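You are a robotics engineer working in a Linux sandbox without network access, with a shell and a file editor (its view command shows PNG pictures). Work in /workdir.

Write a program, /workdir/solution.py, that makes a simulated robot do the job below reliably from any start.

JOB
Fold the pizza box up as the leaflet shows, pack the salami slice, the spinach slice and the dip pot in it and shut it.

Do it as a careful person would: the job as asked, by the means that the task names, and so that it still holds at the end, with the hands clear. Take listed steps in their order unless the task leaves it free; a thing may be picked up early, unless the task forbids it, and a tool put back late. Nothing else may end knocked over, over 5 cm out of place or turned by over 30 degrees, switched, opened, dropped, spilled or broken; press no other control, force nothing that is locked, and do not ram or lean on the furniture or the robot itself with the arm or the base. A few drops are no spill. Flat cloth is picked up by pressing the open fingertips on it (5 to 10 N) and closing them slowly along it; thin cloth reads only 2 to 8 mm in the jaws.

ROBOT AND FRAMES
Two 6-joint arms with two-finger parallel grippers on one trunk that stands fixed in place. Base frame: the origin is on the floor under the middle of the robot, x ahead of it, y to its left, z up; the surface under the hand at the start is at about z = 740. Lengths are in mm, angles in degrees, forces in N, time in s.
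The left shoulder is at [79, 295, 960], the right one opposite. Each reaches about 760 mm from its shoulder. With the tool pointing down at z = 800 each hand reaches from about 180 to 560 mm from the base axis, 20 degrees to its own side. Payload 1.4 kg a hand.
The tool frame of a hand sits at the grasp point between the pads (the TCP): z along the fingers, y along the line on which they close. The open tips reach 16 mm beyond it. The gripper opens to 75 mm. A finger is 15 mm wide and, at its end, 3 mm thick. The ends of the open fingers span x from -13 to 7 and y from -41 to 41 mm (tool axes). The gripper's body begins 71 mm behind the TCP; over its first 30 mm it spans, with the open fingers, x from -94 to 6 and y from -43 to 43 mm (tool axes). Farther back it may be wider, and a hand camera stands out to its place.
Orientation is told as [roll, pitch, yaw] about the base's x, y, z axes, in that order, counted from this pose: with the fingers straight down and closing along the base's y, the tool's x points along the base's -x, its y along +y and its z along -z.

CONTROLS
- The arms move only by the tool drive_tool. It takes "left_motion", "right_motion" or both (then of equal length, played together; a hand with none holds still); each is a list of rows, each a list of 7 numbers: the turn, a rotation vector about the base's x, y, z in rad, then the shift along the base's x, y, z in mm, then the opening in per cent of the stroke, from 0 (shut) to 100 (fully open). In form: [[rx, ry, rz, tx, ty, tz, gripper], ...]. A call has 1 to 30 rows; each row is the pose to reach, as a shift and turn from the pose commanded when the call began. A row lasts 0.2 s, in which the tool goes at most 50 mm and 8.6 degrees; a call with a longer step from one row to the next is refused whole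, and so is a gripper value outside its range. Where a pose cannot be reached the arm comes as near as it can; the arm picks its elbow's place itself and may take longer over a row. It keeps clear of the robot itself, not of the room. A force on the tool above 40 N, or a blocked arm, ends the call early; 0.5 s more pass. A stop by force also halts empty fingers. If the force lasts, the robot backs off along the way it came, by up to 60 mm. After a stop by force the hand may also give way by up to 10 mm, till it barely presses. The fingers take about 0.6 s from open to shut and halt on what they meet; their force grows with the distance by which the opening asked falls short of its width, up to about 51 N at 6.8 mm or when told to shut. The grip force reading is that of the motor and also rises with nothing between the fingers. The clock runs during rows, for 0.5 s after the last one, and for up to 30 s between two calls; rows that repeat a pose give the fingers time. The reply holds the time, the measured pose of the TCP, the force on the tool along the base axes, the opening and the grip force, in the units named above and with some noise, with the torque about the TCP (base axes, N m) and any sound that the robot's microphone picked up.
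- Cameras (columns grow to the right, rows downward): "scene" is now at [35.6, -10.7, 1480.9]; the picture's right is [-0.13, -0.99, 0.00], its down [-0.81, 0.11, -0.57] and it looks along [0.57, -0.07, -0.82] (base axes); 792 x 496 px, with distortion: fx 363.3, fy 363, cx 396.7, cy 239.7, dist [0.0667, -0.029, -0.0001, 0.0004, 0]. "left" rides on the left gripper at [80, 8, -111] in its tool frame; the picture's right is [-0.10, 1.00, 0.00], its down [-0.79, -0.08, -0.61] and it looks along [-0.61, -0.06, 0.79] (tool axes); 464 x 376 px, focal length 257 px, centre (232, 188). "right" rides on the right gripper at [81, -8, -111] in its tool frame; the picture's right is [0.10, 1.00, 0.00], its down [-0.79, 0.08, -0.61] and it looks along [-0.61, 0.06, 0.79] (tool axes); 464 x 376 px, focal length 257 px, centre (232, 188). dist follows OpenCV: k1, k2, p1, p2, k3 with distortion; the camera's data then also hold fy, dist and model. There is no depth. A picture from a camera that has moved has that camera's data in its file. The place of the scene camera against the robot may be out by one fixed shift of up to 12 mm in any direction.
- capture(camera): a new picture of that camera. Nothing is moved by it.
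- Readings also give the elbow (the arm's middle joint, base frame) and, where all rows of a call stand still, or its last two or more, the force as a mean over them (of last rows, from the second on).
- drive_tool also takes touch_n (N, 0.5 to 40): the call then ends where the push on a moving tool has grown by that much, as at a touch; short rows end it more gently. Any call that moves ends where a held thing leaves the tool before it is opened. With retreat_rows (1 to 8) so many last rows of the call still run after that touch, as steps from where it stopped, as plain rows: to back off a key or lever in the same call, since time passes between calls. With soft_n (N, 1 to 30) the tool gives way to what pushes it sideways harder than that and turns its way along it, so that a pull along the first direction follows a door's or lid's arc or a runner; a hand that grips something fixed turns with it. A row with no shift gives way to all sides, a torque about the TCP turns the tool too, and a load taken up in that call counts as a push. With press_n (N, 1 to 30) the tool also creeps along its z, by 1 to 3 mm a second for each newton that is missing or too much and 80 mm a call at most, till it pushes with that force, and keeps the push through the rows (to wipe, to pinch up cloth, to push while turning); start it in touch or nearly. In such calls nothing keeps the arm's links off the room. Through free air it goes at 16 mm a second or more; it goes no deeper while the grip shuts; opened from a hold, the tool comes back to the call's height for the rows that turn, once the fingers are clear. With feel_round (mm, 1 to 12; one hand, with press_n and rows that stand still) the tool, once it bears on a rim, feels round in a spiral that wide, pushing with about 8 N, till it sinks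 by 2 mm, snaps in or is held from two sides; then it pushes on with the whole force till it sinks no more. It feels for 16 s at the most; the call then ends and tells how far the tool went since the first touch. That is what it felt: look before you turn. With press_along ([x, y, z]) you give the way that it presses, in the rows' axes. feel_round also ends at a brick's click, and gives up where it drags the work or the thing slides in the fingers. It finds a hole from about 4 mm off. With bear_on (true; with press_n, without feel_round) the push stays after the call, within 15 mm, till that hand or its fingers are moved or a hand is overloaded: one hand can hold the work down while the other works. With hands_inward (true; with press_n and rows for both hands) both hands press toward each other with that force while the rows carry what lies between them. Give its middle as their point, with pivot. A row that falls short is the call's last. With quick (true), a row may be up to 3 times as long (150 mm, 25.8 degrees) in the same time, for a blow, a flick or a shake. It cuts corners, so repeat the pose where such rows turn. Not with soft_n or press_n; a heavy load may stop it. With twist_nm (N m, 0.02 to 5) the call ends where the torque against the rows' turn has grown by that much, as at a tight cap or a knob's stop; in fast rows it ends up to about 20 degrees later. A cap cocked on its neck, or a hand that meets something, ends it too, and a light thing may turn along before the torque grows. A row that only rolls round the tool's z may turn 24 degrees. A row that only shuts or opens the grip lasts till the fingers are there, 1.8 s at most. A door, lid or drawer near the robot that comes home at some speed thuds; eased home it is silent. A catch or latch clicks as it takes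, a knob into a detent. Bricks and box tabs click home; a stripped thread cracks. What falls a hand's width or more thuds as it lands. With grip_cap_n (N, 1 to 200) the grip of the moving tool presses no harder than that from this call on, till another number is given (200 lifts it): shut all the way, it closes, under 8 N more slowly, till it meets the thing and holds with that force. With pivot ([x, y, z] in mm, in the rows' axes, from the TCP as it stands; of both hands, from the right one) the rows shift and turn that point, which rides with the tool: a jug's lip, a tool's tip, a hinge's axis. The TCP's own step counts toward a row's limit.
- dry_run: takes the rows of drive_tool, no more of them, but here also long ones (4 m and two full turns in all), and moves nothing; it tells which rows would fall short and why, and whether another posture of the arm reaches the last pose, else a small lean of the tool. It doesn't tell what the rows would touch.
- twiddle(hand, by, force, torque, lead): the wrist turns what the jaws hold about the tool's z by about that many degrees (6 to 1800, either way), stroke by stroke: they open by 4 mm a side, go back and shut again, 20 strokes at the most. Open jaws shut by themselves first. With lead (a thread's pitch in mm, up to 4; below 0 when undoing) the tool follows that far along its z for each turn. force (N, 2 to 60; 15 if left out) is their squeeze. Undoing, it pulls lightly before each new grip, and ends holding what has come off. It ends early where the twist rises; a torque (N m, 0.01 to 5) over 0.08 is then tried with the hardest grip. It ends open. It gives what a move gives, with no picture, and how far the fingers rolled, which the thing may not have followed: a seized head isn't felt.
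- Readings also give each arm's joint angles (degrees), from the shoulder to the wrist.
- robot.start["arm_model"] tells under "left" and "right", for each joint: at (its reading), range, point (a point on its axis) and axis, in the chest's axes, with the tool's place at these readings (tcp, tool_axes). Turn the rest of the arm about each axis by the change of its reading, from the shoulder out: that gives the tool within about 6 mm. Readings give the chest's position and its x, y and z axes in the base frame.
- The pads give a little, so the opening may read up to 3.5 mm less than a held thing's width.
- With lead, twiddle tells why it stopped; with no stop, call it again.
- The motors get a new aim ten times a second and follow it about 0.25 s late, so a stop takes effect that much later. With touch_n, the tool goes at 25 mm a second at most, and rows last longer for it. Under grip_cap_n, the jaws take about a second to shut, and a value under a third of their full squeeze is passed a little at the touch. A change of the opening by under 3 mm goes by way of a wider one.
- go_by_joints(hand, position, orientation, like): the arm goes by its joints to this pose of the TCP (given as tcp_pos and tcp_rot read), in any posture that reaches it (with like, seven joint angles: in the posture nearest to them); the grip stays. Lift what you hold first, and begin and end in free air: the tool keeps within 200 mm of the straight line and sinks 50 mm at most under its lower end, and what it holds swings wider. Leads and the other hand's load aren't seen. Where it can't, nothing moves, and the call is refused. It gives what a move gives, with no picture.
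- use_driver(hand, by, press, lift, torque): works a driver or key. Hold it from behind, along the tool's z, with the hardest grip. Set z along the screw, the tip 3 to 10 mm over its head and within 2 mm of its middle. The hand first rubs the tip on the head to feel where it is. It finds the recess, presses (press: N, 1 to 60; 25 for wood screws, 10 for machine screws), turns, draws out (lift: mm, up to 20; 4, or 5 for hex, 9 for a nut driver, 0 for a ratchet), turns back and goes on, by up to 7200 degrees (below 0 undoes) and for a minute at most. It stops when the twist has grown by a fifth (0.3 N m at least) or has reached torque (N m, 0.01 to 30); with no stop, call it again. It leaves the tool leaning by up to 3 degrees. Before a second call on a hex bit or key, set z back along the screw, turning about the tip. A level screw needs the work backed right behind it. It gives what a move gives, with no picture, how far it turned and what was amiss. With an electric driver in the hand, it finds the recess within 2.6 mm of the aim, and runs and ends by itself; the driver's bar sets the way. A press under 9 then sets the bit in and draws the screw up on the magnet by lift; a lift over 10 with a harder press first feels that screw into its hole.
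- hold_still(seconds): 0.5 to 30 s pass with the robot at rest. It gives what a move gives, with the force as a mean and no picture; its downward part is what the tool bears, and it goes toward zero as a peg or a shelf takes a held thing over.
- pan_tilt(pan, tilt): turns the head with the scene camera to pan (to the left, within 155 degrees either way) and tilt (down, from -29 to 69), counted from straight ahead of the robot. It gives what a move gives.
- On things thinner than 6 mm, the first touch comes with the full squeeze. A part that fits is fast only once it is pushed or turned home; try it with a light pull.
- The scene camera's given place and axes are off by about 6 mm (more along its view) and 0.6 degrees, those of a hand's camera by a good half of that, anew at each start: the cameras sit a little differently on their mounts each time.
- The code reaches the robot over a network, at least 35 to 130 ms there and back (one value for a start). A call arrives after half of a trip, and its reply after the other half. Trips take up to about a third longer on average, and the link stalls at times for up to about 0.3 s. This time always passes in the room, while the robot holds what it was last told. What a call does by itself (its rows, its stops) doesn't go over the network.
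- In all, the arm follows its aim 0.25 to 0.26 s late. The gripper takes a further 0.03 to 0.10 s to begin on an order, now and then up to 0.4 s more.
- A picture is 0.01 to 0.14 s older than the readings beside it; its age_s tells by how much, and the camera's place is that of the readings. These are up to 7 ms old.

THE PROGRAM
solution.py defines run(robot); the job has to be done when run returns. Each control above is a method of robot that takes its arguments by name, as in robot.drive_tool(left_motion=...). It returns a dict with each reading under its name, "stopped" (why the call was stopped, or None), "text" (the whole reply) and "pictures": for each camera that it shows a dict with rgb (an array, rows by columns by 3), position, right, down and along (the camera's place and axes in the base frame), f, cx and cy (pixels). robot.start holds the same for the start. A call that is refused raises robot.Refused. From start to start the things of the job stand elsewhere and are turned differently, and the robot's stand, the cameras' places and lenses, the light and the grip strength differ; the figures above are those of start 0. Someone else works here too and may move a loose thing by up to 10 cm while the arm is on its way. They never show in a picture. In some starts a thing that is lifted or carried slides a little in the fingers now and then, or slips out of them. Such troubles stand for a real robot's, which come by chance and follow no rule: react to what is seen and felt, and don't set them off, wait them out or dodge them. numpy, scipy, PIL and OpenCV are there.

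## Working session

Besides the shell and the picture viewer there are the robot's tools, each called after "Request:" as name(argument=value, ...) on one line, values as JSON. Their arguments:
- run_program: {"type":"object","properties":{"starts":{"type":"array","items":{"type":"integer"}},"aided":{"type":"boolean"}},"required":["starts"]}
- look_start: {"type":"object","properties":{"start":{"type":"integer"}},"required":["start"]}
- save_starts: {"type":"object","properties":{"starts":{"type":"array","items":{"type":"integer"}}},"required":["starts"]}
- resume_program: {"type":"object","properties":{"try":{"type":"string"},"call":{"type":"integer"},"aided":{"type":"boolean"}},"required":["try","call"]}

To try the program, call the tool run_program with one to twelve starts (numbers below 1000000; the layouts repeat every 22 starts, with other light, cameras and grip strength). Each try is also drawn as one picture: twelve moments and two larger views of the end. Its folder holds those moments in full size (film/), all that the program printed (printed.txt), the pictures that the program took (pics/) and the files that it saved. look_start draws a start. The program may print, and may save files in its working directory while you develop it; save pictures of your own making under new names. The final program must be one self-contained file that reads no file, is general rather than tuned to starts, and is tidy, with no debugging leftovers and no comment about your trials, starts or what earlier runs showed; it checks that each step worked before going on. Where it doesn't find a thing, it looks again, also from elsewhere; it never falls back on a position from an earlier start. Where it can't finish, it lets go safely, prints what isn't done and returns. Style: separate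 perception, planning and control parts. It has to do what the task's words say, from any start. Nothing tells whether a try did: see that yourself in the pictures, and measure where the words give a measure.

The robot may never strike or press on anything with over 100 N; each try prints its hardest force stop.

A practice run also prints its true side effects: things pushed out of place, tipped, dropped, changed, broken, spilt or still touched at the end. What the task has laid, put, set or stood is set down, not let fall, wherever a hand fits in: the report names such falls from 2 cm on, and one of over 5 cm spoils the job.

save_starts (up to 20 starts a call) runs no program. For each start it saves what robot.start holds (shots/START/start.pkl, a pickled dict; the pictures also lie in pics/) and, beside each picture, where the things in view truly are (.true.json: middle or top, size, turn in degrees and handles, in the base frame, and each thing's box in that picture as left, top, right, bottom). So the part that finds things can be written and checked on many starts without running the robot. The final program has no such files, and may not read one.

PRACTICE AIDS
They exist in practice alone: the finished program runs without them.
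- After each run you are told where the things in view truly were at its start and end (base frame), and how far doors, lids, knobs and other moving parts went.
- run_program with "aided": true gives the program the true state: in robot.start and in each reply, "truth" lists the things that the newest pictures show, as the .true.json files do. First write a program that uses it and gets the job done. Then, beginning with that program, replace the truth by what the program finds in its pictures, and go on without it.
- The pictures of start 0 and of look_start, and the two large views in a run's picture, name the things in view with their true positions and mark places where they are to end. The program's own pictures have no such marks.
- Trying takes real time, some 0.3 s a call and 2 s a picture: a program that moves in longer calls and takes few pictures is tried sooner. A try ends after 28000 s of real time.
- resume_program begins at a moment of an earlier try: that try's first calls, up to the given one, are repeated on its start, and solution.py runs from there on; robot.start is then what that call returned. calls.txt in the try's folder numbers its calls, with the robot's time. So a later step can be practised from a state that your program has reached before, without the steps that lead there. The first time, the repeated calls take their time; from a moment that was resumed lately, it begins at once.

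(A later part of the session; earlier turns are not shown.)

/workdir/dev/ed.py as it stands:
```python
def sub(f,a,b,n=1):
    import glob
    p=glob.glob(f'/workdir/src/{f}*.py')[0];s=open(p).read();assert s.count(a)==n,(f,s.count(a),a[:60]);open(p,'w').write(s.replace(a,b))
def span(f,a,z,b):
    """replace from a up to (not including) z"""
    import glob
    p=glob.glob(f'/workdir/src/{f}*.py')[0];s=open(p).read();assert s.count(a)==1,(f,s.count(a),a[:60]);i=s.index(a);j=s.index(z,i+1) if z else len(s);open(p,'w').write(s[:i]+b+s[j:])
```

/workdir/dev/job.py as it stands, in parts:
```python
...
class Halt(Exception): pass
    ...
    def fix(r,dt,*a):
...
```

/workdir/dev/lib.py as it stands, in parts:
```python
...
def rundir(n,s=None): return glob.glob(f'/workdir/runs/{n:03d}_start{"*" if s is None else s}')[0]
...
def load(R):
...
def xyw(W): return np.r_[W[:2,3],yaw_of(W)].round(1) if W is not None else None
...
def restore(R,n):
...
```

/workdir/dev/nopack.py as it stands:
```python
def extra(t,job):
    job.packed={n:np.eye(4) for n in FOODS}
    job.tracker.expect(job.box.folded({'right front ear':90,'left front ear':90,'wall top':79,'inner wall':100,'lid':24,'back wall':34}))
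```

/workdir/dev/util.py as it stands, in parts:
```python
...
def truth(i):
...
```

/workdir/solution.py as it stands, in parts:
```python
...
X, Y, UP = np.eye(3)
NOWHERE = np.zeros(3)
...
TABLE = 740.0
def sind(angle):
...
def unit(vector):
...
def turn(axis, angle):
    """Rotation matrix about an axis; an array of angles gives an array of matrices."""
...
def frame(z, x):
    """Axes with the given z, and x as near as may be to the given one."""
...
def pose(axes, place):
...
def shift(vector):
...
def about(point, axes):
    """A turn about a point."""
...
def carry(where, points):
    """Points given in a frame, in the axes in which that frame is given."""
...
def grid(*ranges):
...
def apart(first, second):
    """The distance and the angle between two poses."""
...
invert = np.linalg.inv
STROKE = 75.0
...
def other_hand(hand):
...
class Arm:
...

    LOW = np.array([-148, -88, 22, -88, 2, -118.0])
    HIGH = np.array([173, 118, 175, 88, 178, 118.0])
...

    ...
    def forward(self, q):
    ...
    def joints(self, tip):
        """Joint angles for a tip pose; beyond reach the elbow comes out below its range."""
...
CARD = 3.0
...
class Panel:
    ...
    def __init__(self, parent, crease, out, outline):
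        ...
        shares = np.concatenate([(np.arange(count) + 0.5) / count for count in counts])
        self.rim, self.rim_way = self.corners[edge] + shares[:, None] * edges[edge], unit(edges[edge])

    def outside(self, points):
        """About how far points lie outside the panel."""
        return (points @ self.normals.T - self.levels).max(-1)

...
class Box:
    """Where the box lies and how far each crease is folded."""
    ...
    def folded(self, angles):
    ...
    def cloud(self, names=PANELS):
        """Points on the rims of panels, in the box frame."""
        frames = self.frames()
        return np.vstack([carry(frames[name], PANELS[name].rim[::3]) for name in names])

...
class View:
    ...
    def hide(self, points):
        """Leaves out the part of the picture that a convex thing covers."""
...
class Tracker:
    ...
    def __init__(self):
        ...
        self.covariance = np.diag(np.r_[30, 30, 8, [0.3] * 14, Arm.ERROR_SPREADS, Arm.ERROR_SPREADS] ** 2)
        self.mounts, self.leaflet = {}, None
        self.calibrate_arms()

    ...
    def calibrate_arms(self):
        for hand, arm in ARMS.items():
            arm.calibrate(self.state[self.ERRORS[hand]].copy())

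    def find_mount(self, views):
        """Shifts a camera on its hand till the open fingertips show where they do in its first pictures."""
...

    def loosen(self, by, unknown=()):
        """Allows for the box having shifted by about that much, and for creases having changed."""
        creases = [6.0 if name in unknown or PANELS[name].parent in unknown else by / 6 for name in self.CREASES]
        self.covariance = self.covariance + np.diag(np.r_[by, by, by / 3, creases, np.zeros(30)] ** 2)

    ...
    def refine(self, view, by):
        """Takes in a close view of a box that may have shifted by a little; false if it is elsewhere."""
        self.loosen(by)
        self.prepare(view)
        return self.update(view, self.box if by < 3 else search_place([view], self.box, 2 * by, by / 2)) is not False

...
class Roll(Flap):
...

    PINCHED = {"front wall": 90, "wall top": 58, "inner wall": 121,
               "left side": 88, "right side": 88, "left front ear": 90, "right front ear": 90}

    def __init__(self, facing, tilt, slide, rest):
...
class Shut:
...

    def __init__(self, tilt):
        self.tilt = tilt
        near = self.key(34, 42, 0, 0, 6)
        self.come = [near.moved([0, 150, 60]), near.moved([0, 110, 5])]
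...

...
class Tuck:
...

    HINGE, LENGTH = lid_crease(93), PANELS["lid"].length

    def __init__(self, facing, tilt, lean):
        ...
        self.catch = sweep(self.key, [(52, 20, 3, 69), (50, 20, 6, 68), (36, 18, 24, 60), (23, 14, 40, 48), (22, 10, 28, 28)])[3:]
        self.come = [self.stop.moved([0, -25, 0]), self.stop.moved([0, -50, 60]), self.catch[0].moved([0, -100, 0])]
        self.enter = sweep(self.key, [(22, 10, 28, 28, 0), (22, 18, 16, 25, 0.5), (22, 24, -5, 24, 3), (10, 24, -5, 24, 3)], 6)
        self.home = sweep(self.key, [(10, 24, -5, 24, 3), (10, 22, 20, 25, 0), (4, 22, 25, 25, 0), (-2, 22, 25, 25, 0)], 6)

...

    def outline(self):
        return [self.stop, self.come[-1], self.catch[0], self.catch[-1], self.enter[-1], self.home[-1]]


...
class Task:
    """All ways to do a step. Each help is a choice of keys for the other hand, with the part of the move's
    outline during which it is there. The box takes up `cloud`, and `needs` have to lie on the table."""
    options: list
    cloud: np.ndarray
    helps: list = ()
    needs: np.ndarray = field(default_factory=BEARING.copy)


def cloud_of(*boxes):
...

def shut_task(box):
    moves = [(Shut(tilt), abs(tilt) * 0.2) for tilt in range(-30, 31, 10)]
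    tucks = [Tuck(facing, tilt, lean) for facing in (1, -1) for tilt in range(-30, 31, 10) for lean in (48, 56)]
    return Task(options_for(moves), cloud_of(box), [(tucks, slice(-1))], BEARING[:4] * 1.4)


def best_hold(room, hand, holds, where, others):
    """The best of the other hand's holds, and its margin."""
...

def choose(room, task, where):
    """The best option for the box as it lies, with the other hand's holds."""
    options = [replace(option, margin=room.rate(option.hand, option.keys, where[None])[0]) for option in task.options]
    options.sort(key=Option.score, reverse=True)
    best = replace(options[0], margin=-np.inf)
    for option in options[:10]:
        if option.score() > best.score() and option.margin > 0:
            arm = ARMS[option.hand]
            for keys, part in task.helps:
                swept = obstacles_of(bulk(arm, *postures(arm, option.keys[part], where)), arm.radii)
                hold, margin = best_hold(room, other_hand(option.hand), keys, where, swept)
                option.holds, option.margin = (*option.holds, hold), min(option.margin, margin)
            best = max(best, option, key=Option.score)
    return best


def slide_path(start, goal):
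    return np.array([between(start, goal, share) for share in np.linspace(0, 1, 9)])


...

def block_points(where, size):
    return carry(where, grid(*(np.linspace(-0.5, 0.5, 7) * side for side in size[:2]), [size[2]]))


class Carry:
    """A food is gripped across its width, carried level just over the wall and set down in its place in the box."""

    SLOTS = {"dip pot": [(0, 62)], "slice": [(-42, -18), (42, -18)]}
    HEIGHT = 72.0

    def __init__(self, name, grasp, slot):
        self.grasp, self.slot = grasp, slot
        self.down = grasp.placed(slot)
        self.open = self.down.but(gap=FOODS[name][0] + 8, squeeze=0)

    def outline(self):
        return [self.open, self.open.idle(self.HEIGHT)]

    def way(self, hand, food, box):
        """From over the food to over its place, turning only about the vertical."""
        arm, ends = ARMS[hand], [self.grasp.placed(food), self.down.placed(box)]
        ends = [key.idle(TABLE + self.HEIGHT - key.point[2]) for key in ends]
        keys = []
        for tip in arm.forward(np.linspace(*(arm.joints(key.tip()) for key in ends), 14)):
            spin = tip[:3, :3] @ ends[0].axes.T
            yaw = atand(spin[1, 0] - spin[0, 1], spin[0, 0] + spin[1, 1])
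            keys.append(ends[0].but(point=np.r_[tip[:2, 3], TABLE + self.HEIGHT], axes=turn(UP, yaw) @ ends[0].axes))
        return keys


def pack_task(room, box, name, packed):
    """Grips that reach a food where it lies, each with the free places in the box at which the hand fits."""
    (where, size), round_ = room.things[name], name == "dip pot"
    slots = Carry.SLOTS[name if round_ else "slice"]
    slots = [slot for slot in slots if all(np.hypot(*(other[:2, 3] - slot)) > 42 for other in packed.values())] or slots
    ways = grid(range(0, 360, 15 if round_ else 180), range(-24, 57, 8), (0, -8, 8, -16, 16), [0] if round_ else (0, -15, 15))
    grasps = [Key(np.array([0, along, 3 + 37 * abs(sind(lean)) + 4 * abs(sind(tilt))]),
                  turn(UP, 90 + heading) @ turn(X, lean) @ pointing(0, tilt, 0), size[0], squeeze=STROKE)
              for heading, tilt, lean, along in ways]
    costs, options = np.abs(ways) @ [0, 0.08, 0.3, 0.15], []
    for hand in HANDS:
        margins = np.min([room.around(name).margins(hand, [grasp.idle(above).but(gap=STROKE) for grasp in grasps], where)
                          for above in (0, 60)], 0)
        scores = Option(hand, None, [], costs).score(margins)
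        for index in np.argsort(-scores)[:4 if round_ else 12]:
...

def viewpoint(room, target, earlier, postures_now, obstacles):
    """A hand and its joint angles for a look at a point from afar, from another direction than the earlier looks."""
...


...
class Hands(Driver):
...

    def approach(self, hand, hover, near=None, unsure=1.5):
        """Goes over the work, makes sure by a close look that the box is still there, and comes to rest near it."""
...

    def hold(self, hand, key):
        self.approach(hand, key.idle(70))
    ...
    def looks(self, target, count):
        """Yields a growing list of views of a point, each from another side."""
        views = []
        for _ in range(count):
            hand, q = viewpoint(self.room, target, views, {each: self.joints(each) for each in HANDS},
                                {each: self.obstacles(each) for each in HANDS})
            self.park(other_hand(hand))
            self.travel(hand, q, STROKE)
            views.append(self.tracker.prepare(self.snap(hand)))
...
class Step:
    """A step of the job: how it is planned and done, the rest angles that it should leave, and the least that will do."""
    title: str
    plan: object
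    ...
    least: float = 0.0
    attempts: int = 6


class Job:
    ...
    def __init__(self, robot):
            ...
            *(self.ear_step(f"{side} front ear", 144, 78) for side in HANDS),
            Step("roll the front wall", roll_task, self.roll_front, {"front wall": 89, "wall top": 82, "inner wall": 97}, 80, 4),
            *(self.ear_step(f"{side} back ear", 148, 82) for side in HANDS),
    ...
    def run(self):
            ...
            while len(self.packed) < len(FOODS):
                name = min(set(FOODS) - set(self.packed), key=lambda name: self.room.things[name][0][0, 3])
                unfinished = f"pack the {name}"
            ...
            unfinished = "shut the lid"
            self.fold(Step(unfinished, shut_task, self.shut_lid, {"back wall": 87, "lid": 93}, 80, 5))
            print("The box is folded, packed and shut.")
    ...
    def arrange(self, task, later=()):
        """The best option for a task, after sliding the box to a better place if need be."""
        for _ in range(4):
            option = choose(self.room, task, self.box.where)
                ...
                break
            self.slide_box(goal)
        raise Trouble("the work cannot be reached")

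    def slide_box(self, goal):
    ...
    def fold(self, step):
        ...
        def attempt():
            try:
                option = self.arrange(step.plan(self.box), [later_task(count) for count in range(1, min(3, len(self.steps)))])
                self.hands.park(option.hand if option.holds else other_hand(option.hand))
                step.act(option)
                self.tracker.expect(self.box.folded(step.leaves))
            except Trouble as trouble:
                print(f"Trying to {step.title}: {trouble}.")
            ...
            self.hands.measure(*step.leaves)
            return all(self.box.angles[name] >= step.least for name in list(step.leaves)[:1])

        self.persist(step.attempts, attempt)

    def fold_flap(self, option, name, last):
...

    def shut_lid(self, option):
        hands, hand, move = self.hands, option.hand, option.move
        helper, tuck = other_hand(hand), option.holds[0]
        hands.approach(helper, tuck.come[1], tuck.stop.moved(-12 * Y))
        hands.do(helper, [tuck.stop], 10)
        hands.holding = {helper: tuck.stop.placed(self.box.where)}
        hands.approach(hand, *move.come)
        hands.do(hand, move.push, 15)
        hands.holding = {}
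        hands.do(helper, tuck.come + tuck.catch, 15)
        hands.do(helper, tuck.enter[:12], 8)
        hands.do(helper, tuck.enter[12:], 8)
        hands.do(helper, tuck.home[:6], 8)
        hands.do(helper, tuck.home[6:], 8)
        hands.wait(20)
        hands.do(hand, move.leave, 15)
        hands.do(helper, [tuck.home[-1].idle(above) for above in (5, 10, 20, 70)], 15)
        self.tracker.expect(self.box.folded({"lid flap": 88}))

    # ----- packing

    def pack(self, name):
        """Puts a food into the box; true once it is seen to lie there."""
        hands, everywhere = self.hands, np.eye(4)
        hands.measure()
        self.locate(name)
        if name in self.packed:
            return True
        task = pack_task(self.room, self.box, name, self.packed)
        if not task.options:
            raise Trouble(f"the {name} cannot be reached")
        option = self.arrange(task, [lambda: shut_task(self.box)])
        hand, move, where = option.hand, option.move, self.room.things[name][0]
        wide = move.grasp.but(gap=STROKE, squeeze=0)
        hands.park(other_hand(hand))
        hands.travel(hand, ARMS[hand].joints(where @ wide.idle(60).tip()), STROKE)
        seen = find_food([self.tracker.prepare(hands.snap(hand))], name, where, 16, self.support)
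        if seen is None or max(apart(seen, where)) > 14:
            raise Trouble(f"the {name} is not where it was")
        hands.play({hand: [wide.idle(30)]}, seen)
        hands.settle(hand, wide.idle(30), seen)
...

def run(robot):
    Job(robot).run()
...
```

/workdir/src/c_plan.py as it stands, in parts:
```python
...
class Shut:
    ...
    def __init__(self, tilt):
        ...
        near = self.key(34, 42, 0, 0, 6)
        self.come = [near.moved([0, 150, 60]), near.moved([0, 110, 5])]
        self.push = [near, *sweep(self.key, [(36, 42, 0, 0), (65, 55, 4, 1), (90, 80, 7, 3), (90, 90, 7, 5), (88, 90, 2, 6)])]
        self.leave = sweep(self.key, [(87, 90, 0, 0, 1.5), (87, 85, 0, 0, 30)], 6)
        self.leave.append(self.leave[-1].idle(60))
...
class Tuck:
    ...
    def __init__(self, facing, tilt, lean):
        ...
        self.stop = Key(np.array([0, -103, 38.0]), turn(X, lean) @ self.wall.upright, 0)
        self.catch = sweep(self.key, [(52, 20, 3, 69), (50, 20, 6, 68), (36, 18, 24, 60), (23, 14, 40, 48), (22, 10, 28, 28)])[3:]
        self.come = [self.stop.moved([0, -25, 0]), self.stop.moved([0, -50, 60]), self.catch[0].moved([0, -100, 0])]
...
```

```bash
cd /workdir/dev; cat > /tmp/t.py <<'E'
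from lib import *
t,room,S=restore(rundir(75),839)
arm=ARMS['left']
for W in (t.box.where,on_table(420,40,0),on_table(420,40,30)):
 for slope in (90,98,106):
  row=[]
  for st in ((50,20,6,68),(42,18,17,64),(36,18,24,60),(30,16,32,55)):
    best=[]
    for tilt in (-30,-20,-10,0,10,20,30):
        s=Shut(tilt);k=s.key(90,slope,7,5);m0=room.rate('left',s.outline()+[k],W[None])[0]
        sw=obstacles_of(bulk(arm,*postures(arm,[s.key(88,slope,2,6)],W)),arm.radii)
        T=[(f,ti) for f in(1,-1) for ti in range(-30,31,10)]
        m=room.margins('right',[Tuck(f,ti,48).key(*st) for f,ti in T],W,sw)
        best.append((round(min(m.max(),m0)),tilt,T[m.argmax()]))
    row.append(max(best))
  print(xyw(W),slope,row)
E
./py /tmp/t.py
```

```text
[329.   58.9   9.4] 90 [(0, 30, (1, -10)), (1, 20, (1, -20)), (3, 20, (1, -20)), (3, 20, (1, -20))]
[329.   58.9   9.4] 98 [(0, 30, (1, -20)), (0, 30, (1, -20)), (0, 30, (1, -20)), (1, 20, (1, -20))]
[329.   58.9   9.4] 106 [(0, 30, (1, -10)), (0, 30, (1, -20)), (0, 30, (1, -20)), (0, 30, (1, -20))]
[420.  40.   0.] 90 [(3, 30, (1, -10)), (3, 30, (1, -10)), (3, 30, (1, -10)), (3, 30, (1, -10))]
[420.  40.   0.] 98 [(-1, 0, (1, 10)), (3, 30, (1, -10)), (3, 30, (1, -10)), (3, 30, (1, -10))]
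[420.  40.   0.] 106 [(-5, 30, (1, -10)), (-4, 0, (1, 10)), (-1, 30, (1, -10)), (2, 30, (1, -10))]
[420.  40.  30.] 90 [(11, -10, (1, 30)), (13, -10, (1, 30)), (13, -10, (1, 30)), (13, -10, (1, 30))]
[420.  40.  30.] 98 [(2, -20, (1, 30)), (8, -20, (1, 30)), (11, -10, (1, 30)), (13, -10, (1, 30))]
[420.  40.  30.] 106 [(-4, -30, (1, 30)), (0, -20, (1, 30)), (3, -20, (1, 30)), (5, -20, (1, 30))]
```

```bash
cd /workdir/dev; cat > /tmp/e.py <<'E'
from ed import *
sub('c','(90, 90, 7, 5), (88, 90, 2, 6)])]','(90, 96, 7, 5), (88, 96, 2, 6)])]')
sub('c','[(87, 90, 0, 0, 1.5), (87, 85, 0, 0, 30)]','[(87, 96, 0, 0, 1.5), (87, 88, 0, 0, 30)]')
sub('c','sweep(self.key, [(52, 20, 3, 69), (50, 20, 6, 68), (36, 18, 24, 60), (23, 14, 40, 48), (22, 10, 28, 28)])[3:]','sweep(self.key, [(45, 20, 13, 66), (36, 18, 24, 60), (23, 14, 40, 48), (22, 10, 28, 28)])')
sub('c','[near.moved([0, 150, 60]), near.moved([0, 110, 5])]','[near.moved([0, 130, 45]), near.moved([0, 100, 5])]')
E
./py /tmp/e.py;./mk from=75_2/839 x=nopack max=845
```

```text
(no output)
```

Request:
resume_program(try="075_start2", call=839, aided=true)

```text
start 2: the program ran to its end; ended at 2003 s after 42 calls; force stops 0; side effects: none; picture: runs/078_start2/film.png
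truly, at the start (base frame, mm): pizza box middle [393.0, 113.0, 741.0], turned 47.0 degrees; salami slice middle [577.0, -106.0, 760.0], turned -117.0 degrees; pizza box inside top [391.0, 114.0, 743.0], turned 47.0 degrees; spinach slice middle [655.0, -151.0, 760.0], turned -123.0 degrees; dip pot middle [734.0, -191.0, 762.0], turned -110.0 degrees; pizza box left front ear middle [402.0, -56.0, 741.0], turned to -0.0 degrees (shut 90.0, open 0.0); pizza box left back ear middle [225.0, 111.0, 741.0], turned to 0.0 degrees (shut 90.0, open 0.0); pizza box left side middle [313.0, 28.0, 741.0], turned to 0.0 degrees (shut 90.0, open 0.0); pizza box back wall middle [304.0, 196.0, 741.0], turned to -0.0 degrees (shut 90.0, open 0.0); pizza box left lid wing middle [144.0, 200.0, 741.0], turned to 0.0 degrees (shut 90.0, open 0.0); pizza box inner wall middle [521.0, -8.0, 741.0], turned to 0.0 degrees (shut 90.0, open 0.0); pizza box wall top middle [501.0, 10.0, 741.0], turned to -0.0 degrees (shut 90.0, open 0.0); pizza box front wall middle [481.0, 30.0, 741.0], turned to -0.0 degrees (shut 90.0, open 0.0); pizza box lid middle [220.0, 275.0, 741.0], turned to 0.0 degrees (shut 90.0, open 0.0); pizza box right back ear middle [384.0, 280.0, 741.0], turned to 0.0 degrees (shut 90.0, open 0.0); pizza box right side middle [472.0, 197.0, 741.0], turned to 0.0 degrees (shut 90.0, open 0.0)
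truly, at the end (base frame, mm): pizza box middle [427.0, 25.0, 741.0], turned 26.0 degrees; salami slice middle [577.0, -106.0, 760.0], turned -117.0 degrees; spinach slice middle [655.0, -151.0, 760.0], turned -123.0 degrees; dip pot middle [734.0, -191.0, 762.0], turned -110.0 degrees; pizza box back wall middle [384.0, 113.0, 766.0], turned to 86.7 degrees (shut 90.0, open 0.0); pizza box wall top middle [467.0, -60.0, 791.0], turned to 78.3 degrees (shut 90.0, open 0.0); pizza box lid flap middle [463.0, -51.0, 796.0], turned to 90.8 degrees (shut 90.0, open 0.0); pizza box lid middle [423.0, 32.0, 803.0], turned to 85.2 degrees (shut 90.0, open 0.0); pizza box left lid wing middle [348.0, -10.0, 785.0], turned to 91.7 degrees (shut 90.0, open 0.0); pizza box leaflet middle [606.0, 340.0, 873.0], turned -40.0 degrees; pizza box front wall middle [469.0, -63.0, 766.0], turned to 89.5 degrees (shut 90.0, open 0.0); pizza box inner wall middle [466.0, -56.0, 768.0], turned to 100.7 degrees (shut 90.0, open 0.0); pizza box left side middle [344.0, -15.0, 766.0], turned to 88.8 degrees (shut 90.0, open 0.0); pizza box right lid wing middle [504.0, 65.0, 785.0], turned to 89.8 degrees (shut 90.0, open 0.0); pizza box right side middle [510.0, 64.0, 766.0], turned to 88.6 degrees (shut 90.0, open 0.0)
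truly, parts that move: pizza box left front ear turns from 90 (shut) to 0 (open) degrees: -0 at the start, -0 to -0 on the way, -0 at the end; pizza box left back ear turns from 90 (shut) to 0 (open) degrees: 0 at the start, 0 to 91.4 on the way, 89.3 at the end; pizza box left side turns from 90 (shut) to 0 (open) degrees: 0 at the start, 0 to 88.9 on the way, 88.8 at the end; pizza box back wall turns from 90 (shut) to 0 (open) degrees: -0 at the start, -0 to 90.6 on the way, 86.7 at the end; pizza box left lid wing turns from 90 (shut) to 0 (open) degrees: 0 at the start, 0 to 91.8 on the way, 91.7 at the end; pizza box inner wall turns from 90 (shut) to 0 (open) degrees: 0 at the start, 0 to 100.7 on the way, 100.7 at the end; pizza box wall top turns from 90 (shut) to 0 (open) degrees: -0 at the start, -0 to 78.8 on the way, 78.3 at the end; pizza box front wall turns from 90 (shut) to 0 (open) degrees: -0 at the start, -0 to 89.8 on the way, 89.5 at the end
The box is folded, packed and shut.
```

```bash
cd /workdir/dev; ./lg
```

```text
/workdir/runs/078_start2
0 pb=330,57,9 lf=56 l=24 rlw=90 llw=92 bw=34 rbe=84 lbe=88 rs=89 ls=89 wt=79
== 839 pack3 clock 1879
ST 6.9 410,40,30.0
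SL left [92.25207654 40.         31.49057153] 9 410,40,30.0
840 l g24/0 F-2,1,-1 @89,39,103 lfe=90 iw=100 fw=90 rfe=90
R 841 l106/147~0 err -0,1,0.3
842 l g24/0 F-5,6,1 @90,37,36
843 l g24/0 F4,-4,0 @95,40,34
844 l g24/0 F-2,1,0 @93,40,34
845 l g24/0 F2,0,-2 @95,39,36
846 l g24/0 F1,-1,0 @95,39,36
847 l g2/51 F1,0,0 @92,39,37 pb=332,57,9
848 l g24/0 F-5,8,-2 @93,41,105 pb=413,34,30 bw=33
849 l g75/0 F1,-2,0 @-4,20,145
851 l g75/0 F-1,-1,0 @-94,26,113
M 852 l168/186~1 l166/182~1 err 1,1,-0.3
A left 6.9 cost 4.0 8s
853 l g75/0 F-1,-1,0 @31,283,337
854 r g0/36 F-5,3,2 @4,-157,87
R 855 r13/16~0 err 1,1,-0.3
856 r g0/36 F0,-1,1 @6,-119,29
857 r g0/36 F3,-1,-2 @1,-115,34
858 r g0/36 F0,1,0 @1,-116,34
859 r g0/36 F0,1,-1 @1,-116,34
860 r g0/36 F-4,4,1 @2,-117,34
861 r g0/36 F2,-2,-1 @3,-105,34
862 l g0/37 F1,1,0 @-4,268,59
R 863 l0/1~0 err 1,1,-0.3
864 l g0/37 F2,0,-1 @-4,238,18 r g0/36 F1,0,-1 @3,-105,34
865 l g0/37 F-1,0,1 @-3,241,17
866 l g0/37 F-2,-2,1 @-1,241,17
867 l g0/37 F3,1,4 @-2,118,38 r g0/36 F-2,-3,1 @10,-98,35 pb=422,27,23 lbe=91 bw=91 l=62 rbe=91
868 r g48/0 F-1,0,0 @13,-78,106 pb=423,25,23 lbe=90 bw=90 l=69 rbe=90 lf=57
869 r g32/2 F0,-3,1 @12,-62,103 pb=423,24,23 l=70 lf=103
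870 r g32/1 F-2,-3,2 @12,-69,67 bw=89 l=83 lf=104
871 r g49/0 F-5,0,0 @10,-72,69 l=82 lf=94
872 r g53/0 F-3,-2,11 @16,-75,66 pb=427,25,25 iw=101 wt=78 l=83
873 pb=427,25,26 l=82
874 l g0/37 F0,1,-1 @-17,156,98 pb=428,25,26 lbe=89 bw=87 l=85 rbe=89 lf=91
875 r g53/0 F4,-2,-1 @2,-76,97 pb=427,25,26
876 l g0/37 F1,-1,1 @4,295,336
877 r g75/0 F0,0,1 @-62,23,215
879 r g75/0 F0,-1,0 @-31,-57,188
M 880 r180/220~0 r126/138~0 err -0,2,-0.3 bw 88(87) l 84(85)
PRINT The box is folded, packed and shut.
881 r g75/0 F1,0,1 @-235,-248,316
```

```bash
cd /workdir/dev; cat > /tmp/t.py <<'E'
from lib import *
FIX=pickle.load(open('/workdir/dev/fix.pkl','rb'))
for i in range(22):
    T={**(FIX[i]['T'] if i in FIX else {}),**truth(i)};o=[]
    for n in FOODS:
        if n not in T: o.append('   ?   ');continue
        p=np.array(T[n]['centre'][:2]);s=[]
        for h in HANDS:
            d=p-ARMS[h].base[:2];a=(T[n]['yaw']-atand(d[1],d[0])+90)%180-90
            s.append('%s%d'%(h[0],np.hypot(*d))+('' if n=='dip pot' else '/%+03d'%a))
        o.append('(%d,%d) '%tuple(p)+' '.join(s))
    print(i,' | '.join(o))
E
./py /tmp/t.py
```

```text
0 (583,-88) l651/-13 r564/-72 | (655,-33) l681/-26 r652/-80 | (722,24) l717 r737
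1 (579,-32) l616/-82 r584/+37 | (659,-73) l705/-89 r640/+38 | (739,-110) l793 r705
2 (577,-106) l657/-78 r552/+42 | (655,-151) l746/-85 r613/+42 | (734,-191) l833 r682
3 (653,136) l615/+09 r736/-42 | (639,47) l631/+11 r675/-42 | (631,-41) l665 r626
4 (652,-135) l734/-77 r614/+50 | (572,-94) l646/-82 r551/+38 | (491,-59) l560 r493
5 (637,-143) l727/+69 r597/+16 | (593,-65) l645/+60 r582/+02 | (545,9) l565 r575
6 (590,-153) l697/+20 r550/-35 | (626,-70) l676/+07 r610/-48 | (657,13) l662 r674
7 (503,-44) l560/-77 r511/+34 | (582,-86) l649/-84 r564/+36 | (662,-124) l736 r627
8 (681,-9) l693/-20 r685/-72 | (612,-67) l662/-19 r599/-75 | (547,-127) l647 r516
9 (680,-197) l794/-71 r628/+60 | (597,-162) l708/-75 r554/+49 | (514,-132) l626 r484
10 (501,-143) l625/-03 r468/-68 | (572,-88) l642/-17 r554/-77 | (638,-30) l665 r637
11 (687,-49) l717/-18 r675/-69 | (617,-105) l688/-17 r590/-73 | (552,-165) l676 r510
12 (712,-8) l721/-17 r714/-67 | (648,-70) l694/-16 r631/-70 | (588,-135) l684 r553
13 (686,10) l689/+15 r698/-35 | (668,-78) l715/+16 r647/-35 | (654,-165) l754 r609
14 (682,-104) l741/+31 r652/-19 | (690,-14) l703/+18 r691/-32 | (693,74) l672 r735
15 (590,-319) l814/-68 r530/+64 | (513,-273) l730/-72 r453/+52 | (435,-232) l650 r381
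16 (472,-278) l709/-39 r412/+82 | (561,-289) l773/-50 r501/+78 | (649,-295) l837 r589
17 (692,52) l678/-01 r723/-52 | (653,-29) l678/+00 r651/-53 | (618,-110) l692 r589
18 (654,-290) l837/+82 r594/+37 | (602,-216) l748/+75 r548/+23 | (547,-148) l661 r510
19 (658,-64) l700/+17 r642/-35 | (631,-150) l727/+18 r590/-34 | (610,-236) l767 r553
20 (699,-28) l718/+05 r694/-45 | (660,-110) l726/+06 r629/-45 | (626,-191) l749 r576
21 (548,4) l570/-89 r574/+27 | (623,-46) l660/+84 r617/+28 | (699,-91) l749 r672
```

```bash
cd /workdir/dev; cat > /tmp/e.py <<'E'
from ed import *
sub('a','LOW = np.array([-148, -88, 22,','LOW = np.array([-148, -88, 28,')
sub('a','''unit(edges[edge])

''','''unit(edges[edge])
        inner = self.corners.mean(0) + grid(*[np.arange(-60, 61, 30)] * 2, [0])
        self.spots = np.vstack([self.rim[::3], inner[self.outside(inner) < 0]])

''')
sub('a','''        """Points on the rims of panels, in the box frame."""''','''        """Points on panels, in the box frame."""''')
sub('a','PANELS[name].rim[::3]) for name in names','PANELS[name].spots) for name in names')
# tracker: locked creases
sub('b','''        self.mounts, self.leaflet = {}, None
''','''        self.mounts, self.leaflet, self.locked = {}, None, np.zeros(len(self.state), bool)
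''')
sub('b','''    def loosen(self, by, unknown=()):''','''    def lock(self, angles):
        """From now on these creases stay at these angles."""
        self.expect(self.box.folded(angles))
        self.locked[self.ANGLES] = [name in angles for name in self.CREASES]
        self.covariance = self.covariance * np.outer(~self.locked, ~self.locked) + np.diag(0.1 * self.locked)

    def loosen(self, by, unknown=()):''')
sub('b','np.zeros(30)] ** 2)','np.zeros(30)] ** 2 * ~self.locked)')
# planning
sub('c','''    PINCHED = {"front wall": 90, "wall top": 58, "inner wall": 121,
               "left side": 88, "right side": 88, "left front ear": 90, "right front ear": 90}
''','''    LATCHED = {"front wall": 89.5, "wall top": 79, "inner wall": 100,
               "left side": 89, "right side": 89, "left front ear": 90, "right front ear": 90}
    PINCHED = {**LATCHED, "wall top": 58, "inner wall": 121}
''')
sub('c','HINGE, LENGTH = lid_crease(93)','HINGE, LENGTH = lid_crease(90)')
sub('c','[(10, 24, -5, 24, 3), (10, 22, 20, 25, 0), (4, 22, 25, 25, 0), (-2, 22, 25, 25, 0)]','[(9, 24, -2, 24, 2.5), (10, 22, 22, 22, 0), (5, 22, 32, 22, 0), (-2, 22, 32, 22, 0)]')
sub('c','(22, 24, -5, 24, 3), (10, 24, -5, 24, 3)]','(22, 24, -2, 24, 2.5), (9, 24, -2, 24, 2.5)]')
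sub('c','''        self.come = [self.stop.moved([0, -25, 0]), self.stop.moved([0, -50, 60]), self.catch[0].moved([0, -100, 0])]
''','''        self.come = [self.stop.moved([0, -40, 60]), self.stop.moved([0, -12, 0])]
        self.hover = self.catch[0].moved([0, -30, 10])
''')
sub('c','[self.stop, self.come[-1], self.catch[0]','[self.stop, self.hover, self.catch[0]')
sub('c','''    outline during which it is there. The box takes up `cloud`, and `needs` have to lie on the table."""''',
'''    outline during which it is there. The box takes up `cloud`, and `needs` have to lie on the table.
    `check` gives a further margin for an option and a place of the box."""''')
sub('c','''    needs: np.ndarray = field(default_factory=BEARING.copy)
''','''    needs: np.ndarray = field(default_factory=BEARING.copy)
    check: object = None
''')
span('c','def choose(room','def slide_path','''def choose(room, task, where):
    """The best option for the box as it lies, with the other hand's holds."""
    options = [replace(option, margin=room.rate(option.hand, option.keys, where[None])[0]) for option in task.options]
    options.sort(key=Option.score, reverse=True)
    best, lid = replace(options[0], margin=-np.inf), obstacles_of(carry(where, task.cloud[task.cloud[:, 2] > 110]))
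    for option in options[:10 if task.helps else 80]:
        if option.score() > best.score() and option.margin > 0:
            arm = ARMS[option.hand]
            for holds, part in task.helps:
                swept = obstacles_of(bulk(arm, *postures(arm, option.keys[part], where)), arm.radii)
                hold, margin = best_hold(room, other_hand(option.hand), holds, where, np.vstack([swept, lid]))
                option.holds, option.margin = (*option.holds, hold), min(option.margin, margin)
            if task.check:
                option.margin = min(option.margin, task.check(option, where))
            best = max(best, option, key=Option.score)
    return best


''')
span('c','def block_points','def viewpoint','''class Carry:
    """A food is gripped across its width, carried level just over the wall and set down in its place in the box."""

    SLOTS = {"dip pot": [(0, -55)], "slice": [(-42, 28), (42, 28)]}
    LIFT = 64.0

    def __init__(self, size, grasp, slot):
        self.grasp, self.slot, self.down = grasp, slot, grasp.placed(slot)
        self.wide = grasp.but(gap=STROKE, squeeze=0)
        self.open = self.down.but(gap=size[0] + 8, squeeze=0)
        self.load = carry(invert(grasp.tip()), grid([-0.5, 0.5], np.linspace(-0.5, 0.5, 5), [0, 1]) * size)

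    def outline(self):
        return [self.open, self.open.idle(self.LIFT)]

    def way(self, hand, food, box):
        """From over the food to over its place, turning only about the vertical."""
        arm, first, last = ARMS[hand], self.grasp.placed(food), self.down.idle(self.LIFT).placed(box)
        first, keys = first.idle(last.point[2] - first.point[2]), []
        for tip in arm.forward(np.linspace(arm.joints(first.tip()), arm.joints(last.tip()), 14)):
            spin = tip[:3, :3] @ first.axes.T
            yaw = atand(spin[1, 0] - spin[0, 1], spin[0, 0] + spin[1, 1])
            keys.append(first.but(point=np.r_[tip[:2, 3], last.point[2]], axes=turn(UP, yaw) @ first.axes))
        return keys

    def margin(self, room, hand, food, box, walls):
        """The margin from the grip to the end of the way, with the box's walls and lid about."""
        way, walls = self.way(hand, food, box), obstacles_of(carry(box, walls))
        load = clearance(carry(np.array([key.tip() for key in way]), self.load), 0, walls[walls[:, 2] > TABLE + self.LIFT])
        return min(room.margins(hand, [self.wide.placed(food), *way], np.eye(4), walls).min(), load.min() / 2)


def grasps_of(name):
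    """Ways to grip a food, in its own frame, and their costs. A far slant keeps the fingers high for the camera's sake."""
    headings, shorts = (range(0, 360, 15), (0, 6)) if name == "dip pot" else ((0, 180), (-15, 0, 15, 30))
    ways = grid(headings, (-24, -12, 0, 10, 20, 28, 35, 41, 46, 51), (0, -8, 8, -16, 16), shorts)
    grasps = [Key(np.array([-short, 0, np.interp(abs(tilt), [0, 46, 51], [3, 6, 12]) + 37 * abs(sind(lean))]),
                  turn(X, lean) @ pointing(0, tilt, 0), FOODS[name][0], squeeze=STROKE).placed(pose(turn(UP, 90 + heading), NOWHERE))
              for heading, tilt, lean, short in ways]
    return grasps, np.abs(ways) @ [0, 0.08, 0.3, 0.12]


def pack_task(room, box, name, packed):
    """Grips that reach a food where it lies, each with the free places in the box at which the hand fits."""
    (where, size), round_, walls, about_it = room.things[name], name == "dip pot", standing(box), room.around(name)
    slots = Carry.SLOTS[name if round_ else "slice"]
    for other in packed.keys() - {"dip pot"}:
        slots = [max(slots, key=lambda slot: np.hypot(*(packed[other][:2, 3] - slot)))]
    (grasps, costs), options = grasps_of(name), []
    for hand in HANDS:
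        margins = np.min([about_it.margins(hand, [grasp.idle(above).but(gap=STROKE) for grasp in grasps], where)
                          for above in (0, 60)], 0)
        scores = Option(hand, None, [], costs).score(margins)
        for index in np.argsort(-scores)[:6 if round_ else 16]:
            for slot, yaw in itertools.product(slots, range(0, 360, 20 if round_ else 180)):
                move = Carry(size, grasps[index], pose(turn(UP, yaw), [*slot, CARD]))
                if margins[index] > GOOD and hand_room(hand, [move.open.idle(above) for above in (0, 30, 60)], walls, 2).min() > 0:
                    options.append(Option(hand, move, move.outline(), AMPLE - scores[index]))
    return Task(options, cloud_of(box), needs=BEARING[:4] * 1.4,
                check=lambda option, place: option.move.margin(about_it, option.hand, where, place, walls))


def plan_drag(room, name, obstacles):
    """A hand and the keys by which its shut fingertips draw a far food nearer, along the board where that helps."""
    def remoteness(point):
        return min(np.linalg.norm((point - arm.base)[:2]) for arm in ARMS.values())

    where, size = room.things[name]
    top = carry(where, size[2] * UP)
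    by = (room.things["board"][0][:3, 3] - top) * [1, 1, 0]
    if np.linalg.norm(by) > 120 or remoteness(top + by) > remoteness(top) - 25:
        by = -50 * unit(top * [1, 1, 0])
    keys = [Key(top, pointing(*way), 0, -3 * UP) for way in grid(range(-90, 91, 15), (30, 45, 55, 65), range(-105, 106, 15))]
    path, choices = np.array([shift(share * by + above * UP) for share in (0, 0.5, 1) for above in (0, 50)]), []
    for hand in HANDS:
        margins = room.around(name).margins(hand, keys, path, obstacles).min(0)
        choices += [(min(margin, AMPLE) - 4 * key.axes[2, 2], margin, hand, key) for key, margin in zip(keys, margins)]
    _, margin, hand, key = max(choices, key=lambda choice: choice[0])
    pull = [key.moved(share * by, force=key.force + 1.5 * unit(by)) for share in np.linspace(0, 1, 9)]
    return hand, [key.idle(50), key.idle(8), *key.touchdown(), *pull, pull[-1].idle(), pull[-1].idle(50)] * int(margin > ENOUGH)


''')
sub('c','''    for hand, arm in ARMS.items():
        q, aim, gaps = postures(arm, keys, np.eye(4))
        margins = room.margin(arm, q, aim, gaps, obstacles[hand])
''','''    for hand in postures_now:
        q, aim, gaps = postures(ARMS[hand], keys, np.eye(4))
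        margins = room.margin(ARMS[hand], q, aim, gaps, obstacles[hand])
''')
# control
sub('d','''        views = []
        for _ in range(count):
            hand, q = viewpoint(self.room, target, views, {each: self.joints(each) for each in HANDS},
                                {each: self.obstacles(each) for each in HANDS})
            self.park(other_hand(hand))
''','''        views, free = [], [hand for hand in HANDS if hand not in self.holding]
        for _ in range(count):
            hand, q = viewpoint(self.room, target, views, {each: self.joints(each) for each in free},
                                {each: self.obstacles(each) for each in free})
            self.park(*set(free) - {hand})
''')
span('d','    def approach(self','    def hold(self','''    def make_sure(self, hand, unsure=1.5, load=None):
        """Makes sure by a close look, past the points of a load, that the box is still there."""
        view = self.tracker.prepare(self.snap(hand))
        if load is not None:
            view.hide(carry(self.tip(hand), 1.15 * load))
        if not self.tracker.refine(view, unsure) and not self.confirmed:
            self.doubted = True
            raise Trouble("the box is not where it was")

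    def approach(self, hand, hover, near=None, unsure=1.5):
        """Goes over the work, looks, and comes to rest near it."""
        self.go(hand, hover)
        self.make_sure(hand, unsure)
        if near:
            self.do(hand, [near], 20)
            self.settle(hand, near, self.tracker.box.where)

''')
sub('b','''        self.loosen(by)
        self.prepare(view)
''','''        self.loosen(by)
''')
# job
sub('e','''the rest angles that it should leave, and the least that will do."""''','''the rest angles that it should leave,
    and the least that will do for the sum of the first `counted` of them."""''')
sub('e','''    attempts: int = 6
''','''    attempts: int = 6
    counted: int = 1
''')
sub('e','''{"front wall": 89, "wall top": 82, "inner wall": 97}, 80, 4),''','''{"front wall": 89, "wall top": 80, "inner wall": 100}, 82, 4),''')
sub('e','''            return all(self.box.angles[name] >= step.least for name in list(step.leaves)[:1])

        self.persist(step.attempts, attempt)
''','''            return sum(self.box.angles[name] for name in list(step.leaves)[:step.counted]) >= step.least

        self.persist(step.attempts, attempt)
        if "front wall" in step.leaves:
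            self.tracker.lock(Roll.LATCHED)
''')
sub('e','''            try:
                option = self.arrange(step.plan(self.box), [later_task(count) for count in range(1, min(3, len(self.steps)))])
''','''            try:
                option = self.arrange(step.plan(self.box), [later_task(count) for count in range(1, min(3, len(self.steps)))])
                if not option:
                    raise Trouble("the work cannot be reached")
''')
sub('e','''            self.slide_box(goal)
        raise Trouble("the work cannot be reached")
''','''            self.slide_box(goal)
        return None
''')
sub('e','''        """The best option for a task, after sliding the box to a better place if need be."""
        for _ in range(4):''','''        """The best option for a task, after sliding the box to a better place if need be; None if there is none."""
        for _ in range(4 * bool(task.options)):''')
sub('e','{"back wall": 87, "lid": 93}, 80, 5))','{"back wall": 87, "lid": 93}, 178, 7, 2))')
sub('e','key=lambda name: self.room.things[name][0][0, 3])','key=lambda name: remoteness(self.room.things[name][0][:3, 3]))')
sub('c','''    def remoteness(point):
        return min(np.linalg.norm((point - arm.base)[:2]) for arm in ARMS.values())

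''','')
sub('c','def plan_drag(','''def remoteness(point):
    return min(np.linalg.norm((point - arm.base)[:2]) for arm in ARMS.values())


def plan_drag(''')
span('e','    def shut_lid','def run(robot)','''    def shut_lid(self, option):
        hands, hand, move = self.hands, option.hand, option.move
        if not option.holds:
            hands.hold(hand, move)
            hands.wait(25)
            hands.let_go()
            return
        helper, tuck = other_hand(hand), option.holds[0]
        hands.approach(helper, *tuck.come)
        hands.do(helper, [tuck.stop], 10)
        hands.holding = {helper: tuck.stop.placed(self.box.where)}
        hands.approach(hand, *move.come)
        hands.do(hand, move.push, 15)
        hands.holding = {hand: move.push[-1].placed(self.box.where)}
        hands.do(helper, [tuck.stop.moved(-30 * Y), tuck.come[0]], 15)
        self.tracker.expect(Box(self.box.where @ shift(-8 * Y), self.box.angles).folded(Shut.UPRIGHT))
        hands.measure("lid")
        hands.go(helper, tuck.hover)
        hands.do(helper, tuck.catch, 15)
        hands.settle(helper, tuck.catch[-1], self.box.where, 1.5)
        hands.do(helper, tuck.enter[:12], 8)
        hands.do(helper, tuck.enter[12:], 8)
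        hands.do(helper, tuck.home, 8)
        hands.wait(20)
        hands.holding = {}
        hands.do(hand, move.leave, 15)
        hands.do(helper, [tuck.home[-1].idle(above) for above in (5, 10, 20, 70)], 15)

    # ----- packing

    def pack(self, name):
        """Puts a food into the box; true once it is seen to lie there."""
        hands = self.hands
        if hands.doubted:
            hands.measure()
        self.locate(name)
        if name in self.packed:
            return True
        option = self.arrange(pack_task(self.room, self.box, name, self.packed), [lambda: shut_task(self.box)])
        if not option:
            self.draw_nearer(name)
            return False
        hands.park(other_hand(option.hand))
        self.put_in(option.hand, option.move, self.pick(option.hand, option.move, name))
        self.note_food(name, self.box.where @ option.move.slot)
        hands.measure()
        self.locate(name)
        return name in self.packed

    def draw_nearer(self, name):
        hands = self.hands
        hand, keys = plan_drag(self.room, name, obstacles_of(carry(self.box.where, standing(self.box))))
        if not keys:
            raise Trouble(f"the {name} cannot be reached")
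        hands.park(other_hand(hand))
        hands.travel(hand, ARMS[hand].joints(keys[0].tip()), 0)
        hands.play({hand: keys}, np.eye(4), 10)
        self.note_food(name, shift(keys[-1].point - keys[0].point) @ self.room.things[name][0])

    def pick(self, hand, move, name):
        """Grips a food after a close look at it, and tells where it lay."""
        hands, where = self.hands, self.room.things[name][0]
        hands.travel(hand, ARMS[hand].joints(where @ move.wide.idle(60).tip()), STROKE)
        seen = find_food([self.tracker.prepare(hands.snap(hand))], name, where, 24, self.support)
        if seen is None or max(apart(seen, where)) > 20:
            raise Trouble(f"the {name} is not where it was")
        hands.play({hand: [move.wide.idle(28)]}, seen)
        hands.settle(hand, move.wide.idle(28), seen)
        hands.play({hand: [move.wide] * 2}, seen, 8)
        hands.grip(hand, 0, grip_cap_n=14)
        self.check_grip(hand, move)
        return seen

    def check_grip(self, hand, move):
        if abs(self.hands.gap(hand) - move.grasp.gap) > 12:
            raise Trouble("the food is not in the jaws")

    def put_in(self, hand, move, source):
        """Sets the gripped food down in the box, or back where it lay if the box has gone."""
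        hands, way = self.hands, move.way(hand, source, self.box.where)
        try:
            hands.play({hand: way}, np.eye(4), 15)
            self.check_grip(hand, move)
            hands.make_sure(hand, load=move.load)
            hands.settle(hand, move.down.idle(move.LIFT), self.box.where)
        except Trouble:
            self.check_grip(hand, move)
            reached = np.argmin([apart(key.tip(), hands.tip(hand))[0] for key in way])
            hands.play({hand: way[reached::-1]}, np.eye(4), 15)
            self.set_down(hand, move.grasp, source)
            raise
        self.set_down(hand, move.down, self.box.where)

    def set_down(self, hand, key, where):
        loose = key.but(gap=key.gap + 8, squeeze=0)
        self.hands.play({hand: [key.idle(8), key.idle(2), *[key.idle(-1)] * 2]}, where, 10)
        self.hands.play({hand: [*[loose] * 4, loose.idle(Carry.LIFT + 10)]}, where, 12)


''')
sub('c','''    def __init__(self, tilt):
        self.tilt = tilt
''','''    UPRIGHT = {"back wall": 90, "lid": 62, "left back ear": 90, "right back ear": 90}

    def __init__(self, tilt):
        self.tilt = tilt
''')
sub('c','''def shut_task(box):
''','''def shut_task(box):
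    """A lid whose flap is in already needs only be pressed home."""
    if box.angles["back wall"] + box.angles["lid"] > 166:
        presses = [(Key(np.array([0, -50, 52.0]), pointing(heading, tilt, roll), 0, -3 * UP), tilt * 0.1)
                   for heading in range(0, 360, 60) for tilt in (10, 30) for roll in (-60, 60)]
        return Task(options_for(presses), cloud_of(box), needs=BEARING[:4] * 1.4)
''')
E
./py /tmp/e.py; sed -i "s/job.tracker.expect(job.box.folded({'right front ear.*/job.tracker.lock(Roll.LATCHED)/" nopack.py; ./mk from=78_2/881 x=nopack; cp /workdir/solution.py /tmp/press.py; ./mk from=75_2/839 x=nopack max=900
```

```text
(no output)
```

Request:
resume_program(try="075_start2", call=839, aided=true)

```text
start 2: the program ran to its end; ended at 2124 s after 89 calls; force stops 0; side effects: none; picture: runs/079_start2/film.png
truly, at the start (base frame, mm): pizza box middle [393.0, 113.0, 741.0], turned 47.0 degrees; salami slice middle [577.0, -106.0, 760.0], turned -117.0 degrees; pizza box inside top [391.0, 114.0, 743.0], turned 47.0 degrees; spinach slice middle [655.0, -151.0, 760.0], turned -123.0 degrees; dip pot middle [734.0, -191.0, 762.0], turned -110.0 degrees; pizza box left front ear middle [402.0, -56.0, 741.0], turned to -0.0 degrees (shut 90.0, open 0.0); pizza box left back ear middle [225.0, 111.0, 741.0], turned to 0.0 degrees (shut 90.0, open 0.0); pizza box left side middle [313.0, 28.0, 741.0], turned to 0.0 degrees (shut 90.0, open 0.0); pizza box back wall middle [304.0, 196.0, 741.0], turned to -0.0 degrees (shut 90.0, open 0.0); pizza box left lid wing middle [144.0, 200.0, 741.0], turned to 0.0 degrees (shut 90.0, open 0.0); pizza box inner wall middle [521.0, -8.0, 741.0], turned to 0.0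 degrees (shut 90.0, open 0.0); pizza box wall top middle [501.0, 10.0, 741.0], turned to -0.0 degrees (shut 90.0, open 0.0); pizza box front wall middle [481.0, 30.0, 741.0], turned to -0.0 degrees (shut 90.0, open 0.0); pizza box lid middle [220.0, 275.0, 741.0], turned to 0.0 degrees (shut 90.0, open 0.0); pizza box right back ear middle [384.0, 280.0, 741.0], turned to 0.0 degrees (shut 90.0, open 0.0); pizza box right side middle [472.0, 197.0, 741.0], turned to 0.0 degrees (shut 90.0, open 0.0)
truly, at the end (base frame, mm): pizza box middle [424.0, -9.0, 741.0], turned 19.0 degrees; salami slice middle [577.0, -106.0, 760.0], turned -117.0 degrees; pizza box inside top [423.0, -7.0, 743.0], turned 19.0 degrees; spinach slice middle [655.0, -151.0, 760.0], turned -123.0 degrees; dip pot middle [734.0, -191.0, 762.0], turned -110.0 degrees; pizza box left lid wing middle [314.0, 45.0, 868.0], turned to 91.7 degrees (shut 90.0, open 0.0); pizza box lid flap middle [402.0, 55.0, 968.0], turned to 47.4 degrees (shut 90.0, open 0.0); pizza box lid middle [389.0, 91.0, 869.0], turned to 52.1 degrees (shut 90.0, open 0.0); pizza box left side middle [337.0, -39.0, 766.0], turned to 89.0 degrees (shut 90.0, open 0.0); pizza box left back ear middle [332.0, 59.0, 766.0], turned to 87.9 degrees (shut 90.0, open 0.0); pizza box back wall middle [387.0, 97.0, 761.0], turned to 51.3 degrees (shut 90.0, open 0.0); pizza box wall top middle [454.0, -97.0, 791.0], turned to 76.9 degrees (shut 90.0, open 0.0); pizza box right lid wing middle [478.0, 101.0, 868.0], turned to 89.7 degrees (shut 90.0, open 0.0); pizza box inner wall middle [453.0, -94.0, 768.0], turned to 102.0 degrees (shut 90.0, open 0.0); pizza box front wall middle [455.0, -100.0, 766.0], turned to 89.6 degrees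 (shut 90.0, open 0.0); pizza box right back ear middle [454.0, 102.0, 766.0], turned to 86.3 degrees (shut 90.0, open 0.0)
truly, parts that move: pizza box left front ear turns from 90 (shut) to 0 (open) degrees: -0 at the start, -0 to 89.6 on the way, 89.6 at the end; pizza box left back ear turns from 90 (shut) to 0 (open) degrees: 0 at the start, 0 to 91.6 on the way, 87.9 at the end; pizza box left side turns from 90 (shut) to 0 (open) degrees: 0 at the start, 0 to 89 on the way, 89 at the end; pizza box back wall turns from 90 (shut) to 0 (open) degrees: -0 at the start, -0 to 90.6 on the way, 51.3 at the end; pizza box left lid wing turns from 90 (shut) to 0 (open) degrees: 0 at the start, 0 to 91.8 on the way, 91.7 at the end; pizza box inner wall turns from 90 (shut) to 0 (open) degrees: 0 at the start, 0 to 102 on the way, 102 at the end; pizza box wall top turns from 90 (shut) to 0 (open) degrees: -0 at the start, -0 to 78.8 on the way, 76.9 at the end; pizza box front wall turns from 90 (shut) to 0 (open) degrees: -0 at the start, -0 to 90.7 on the way, 89.6 at the end
```

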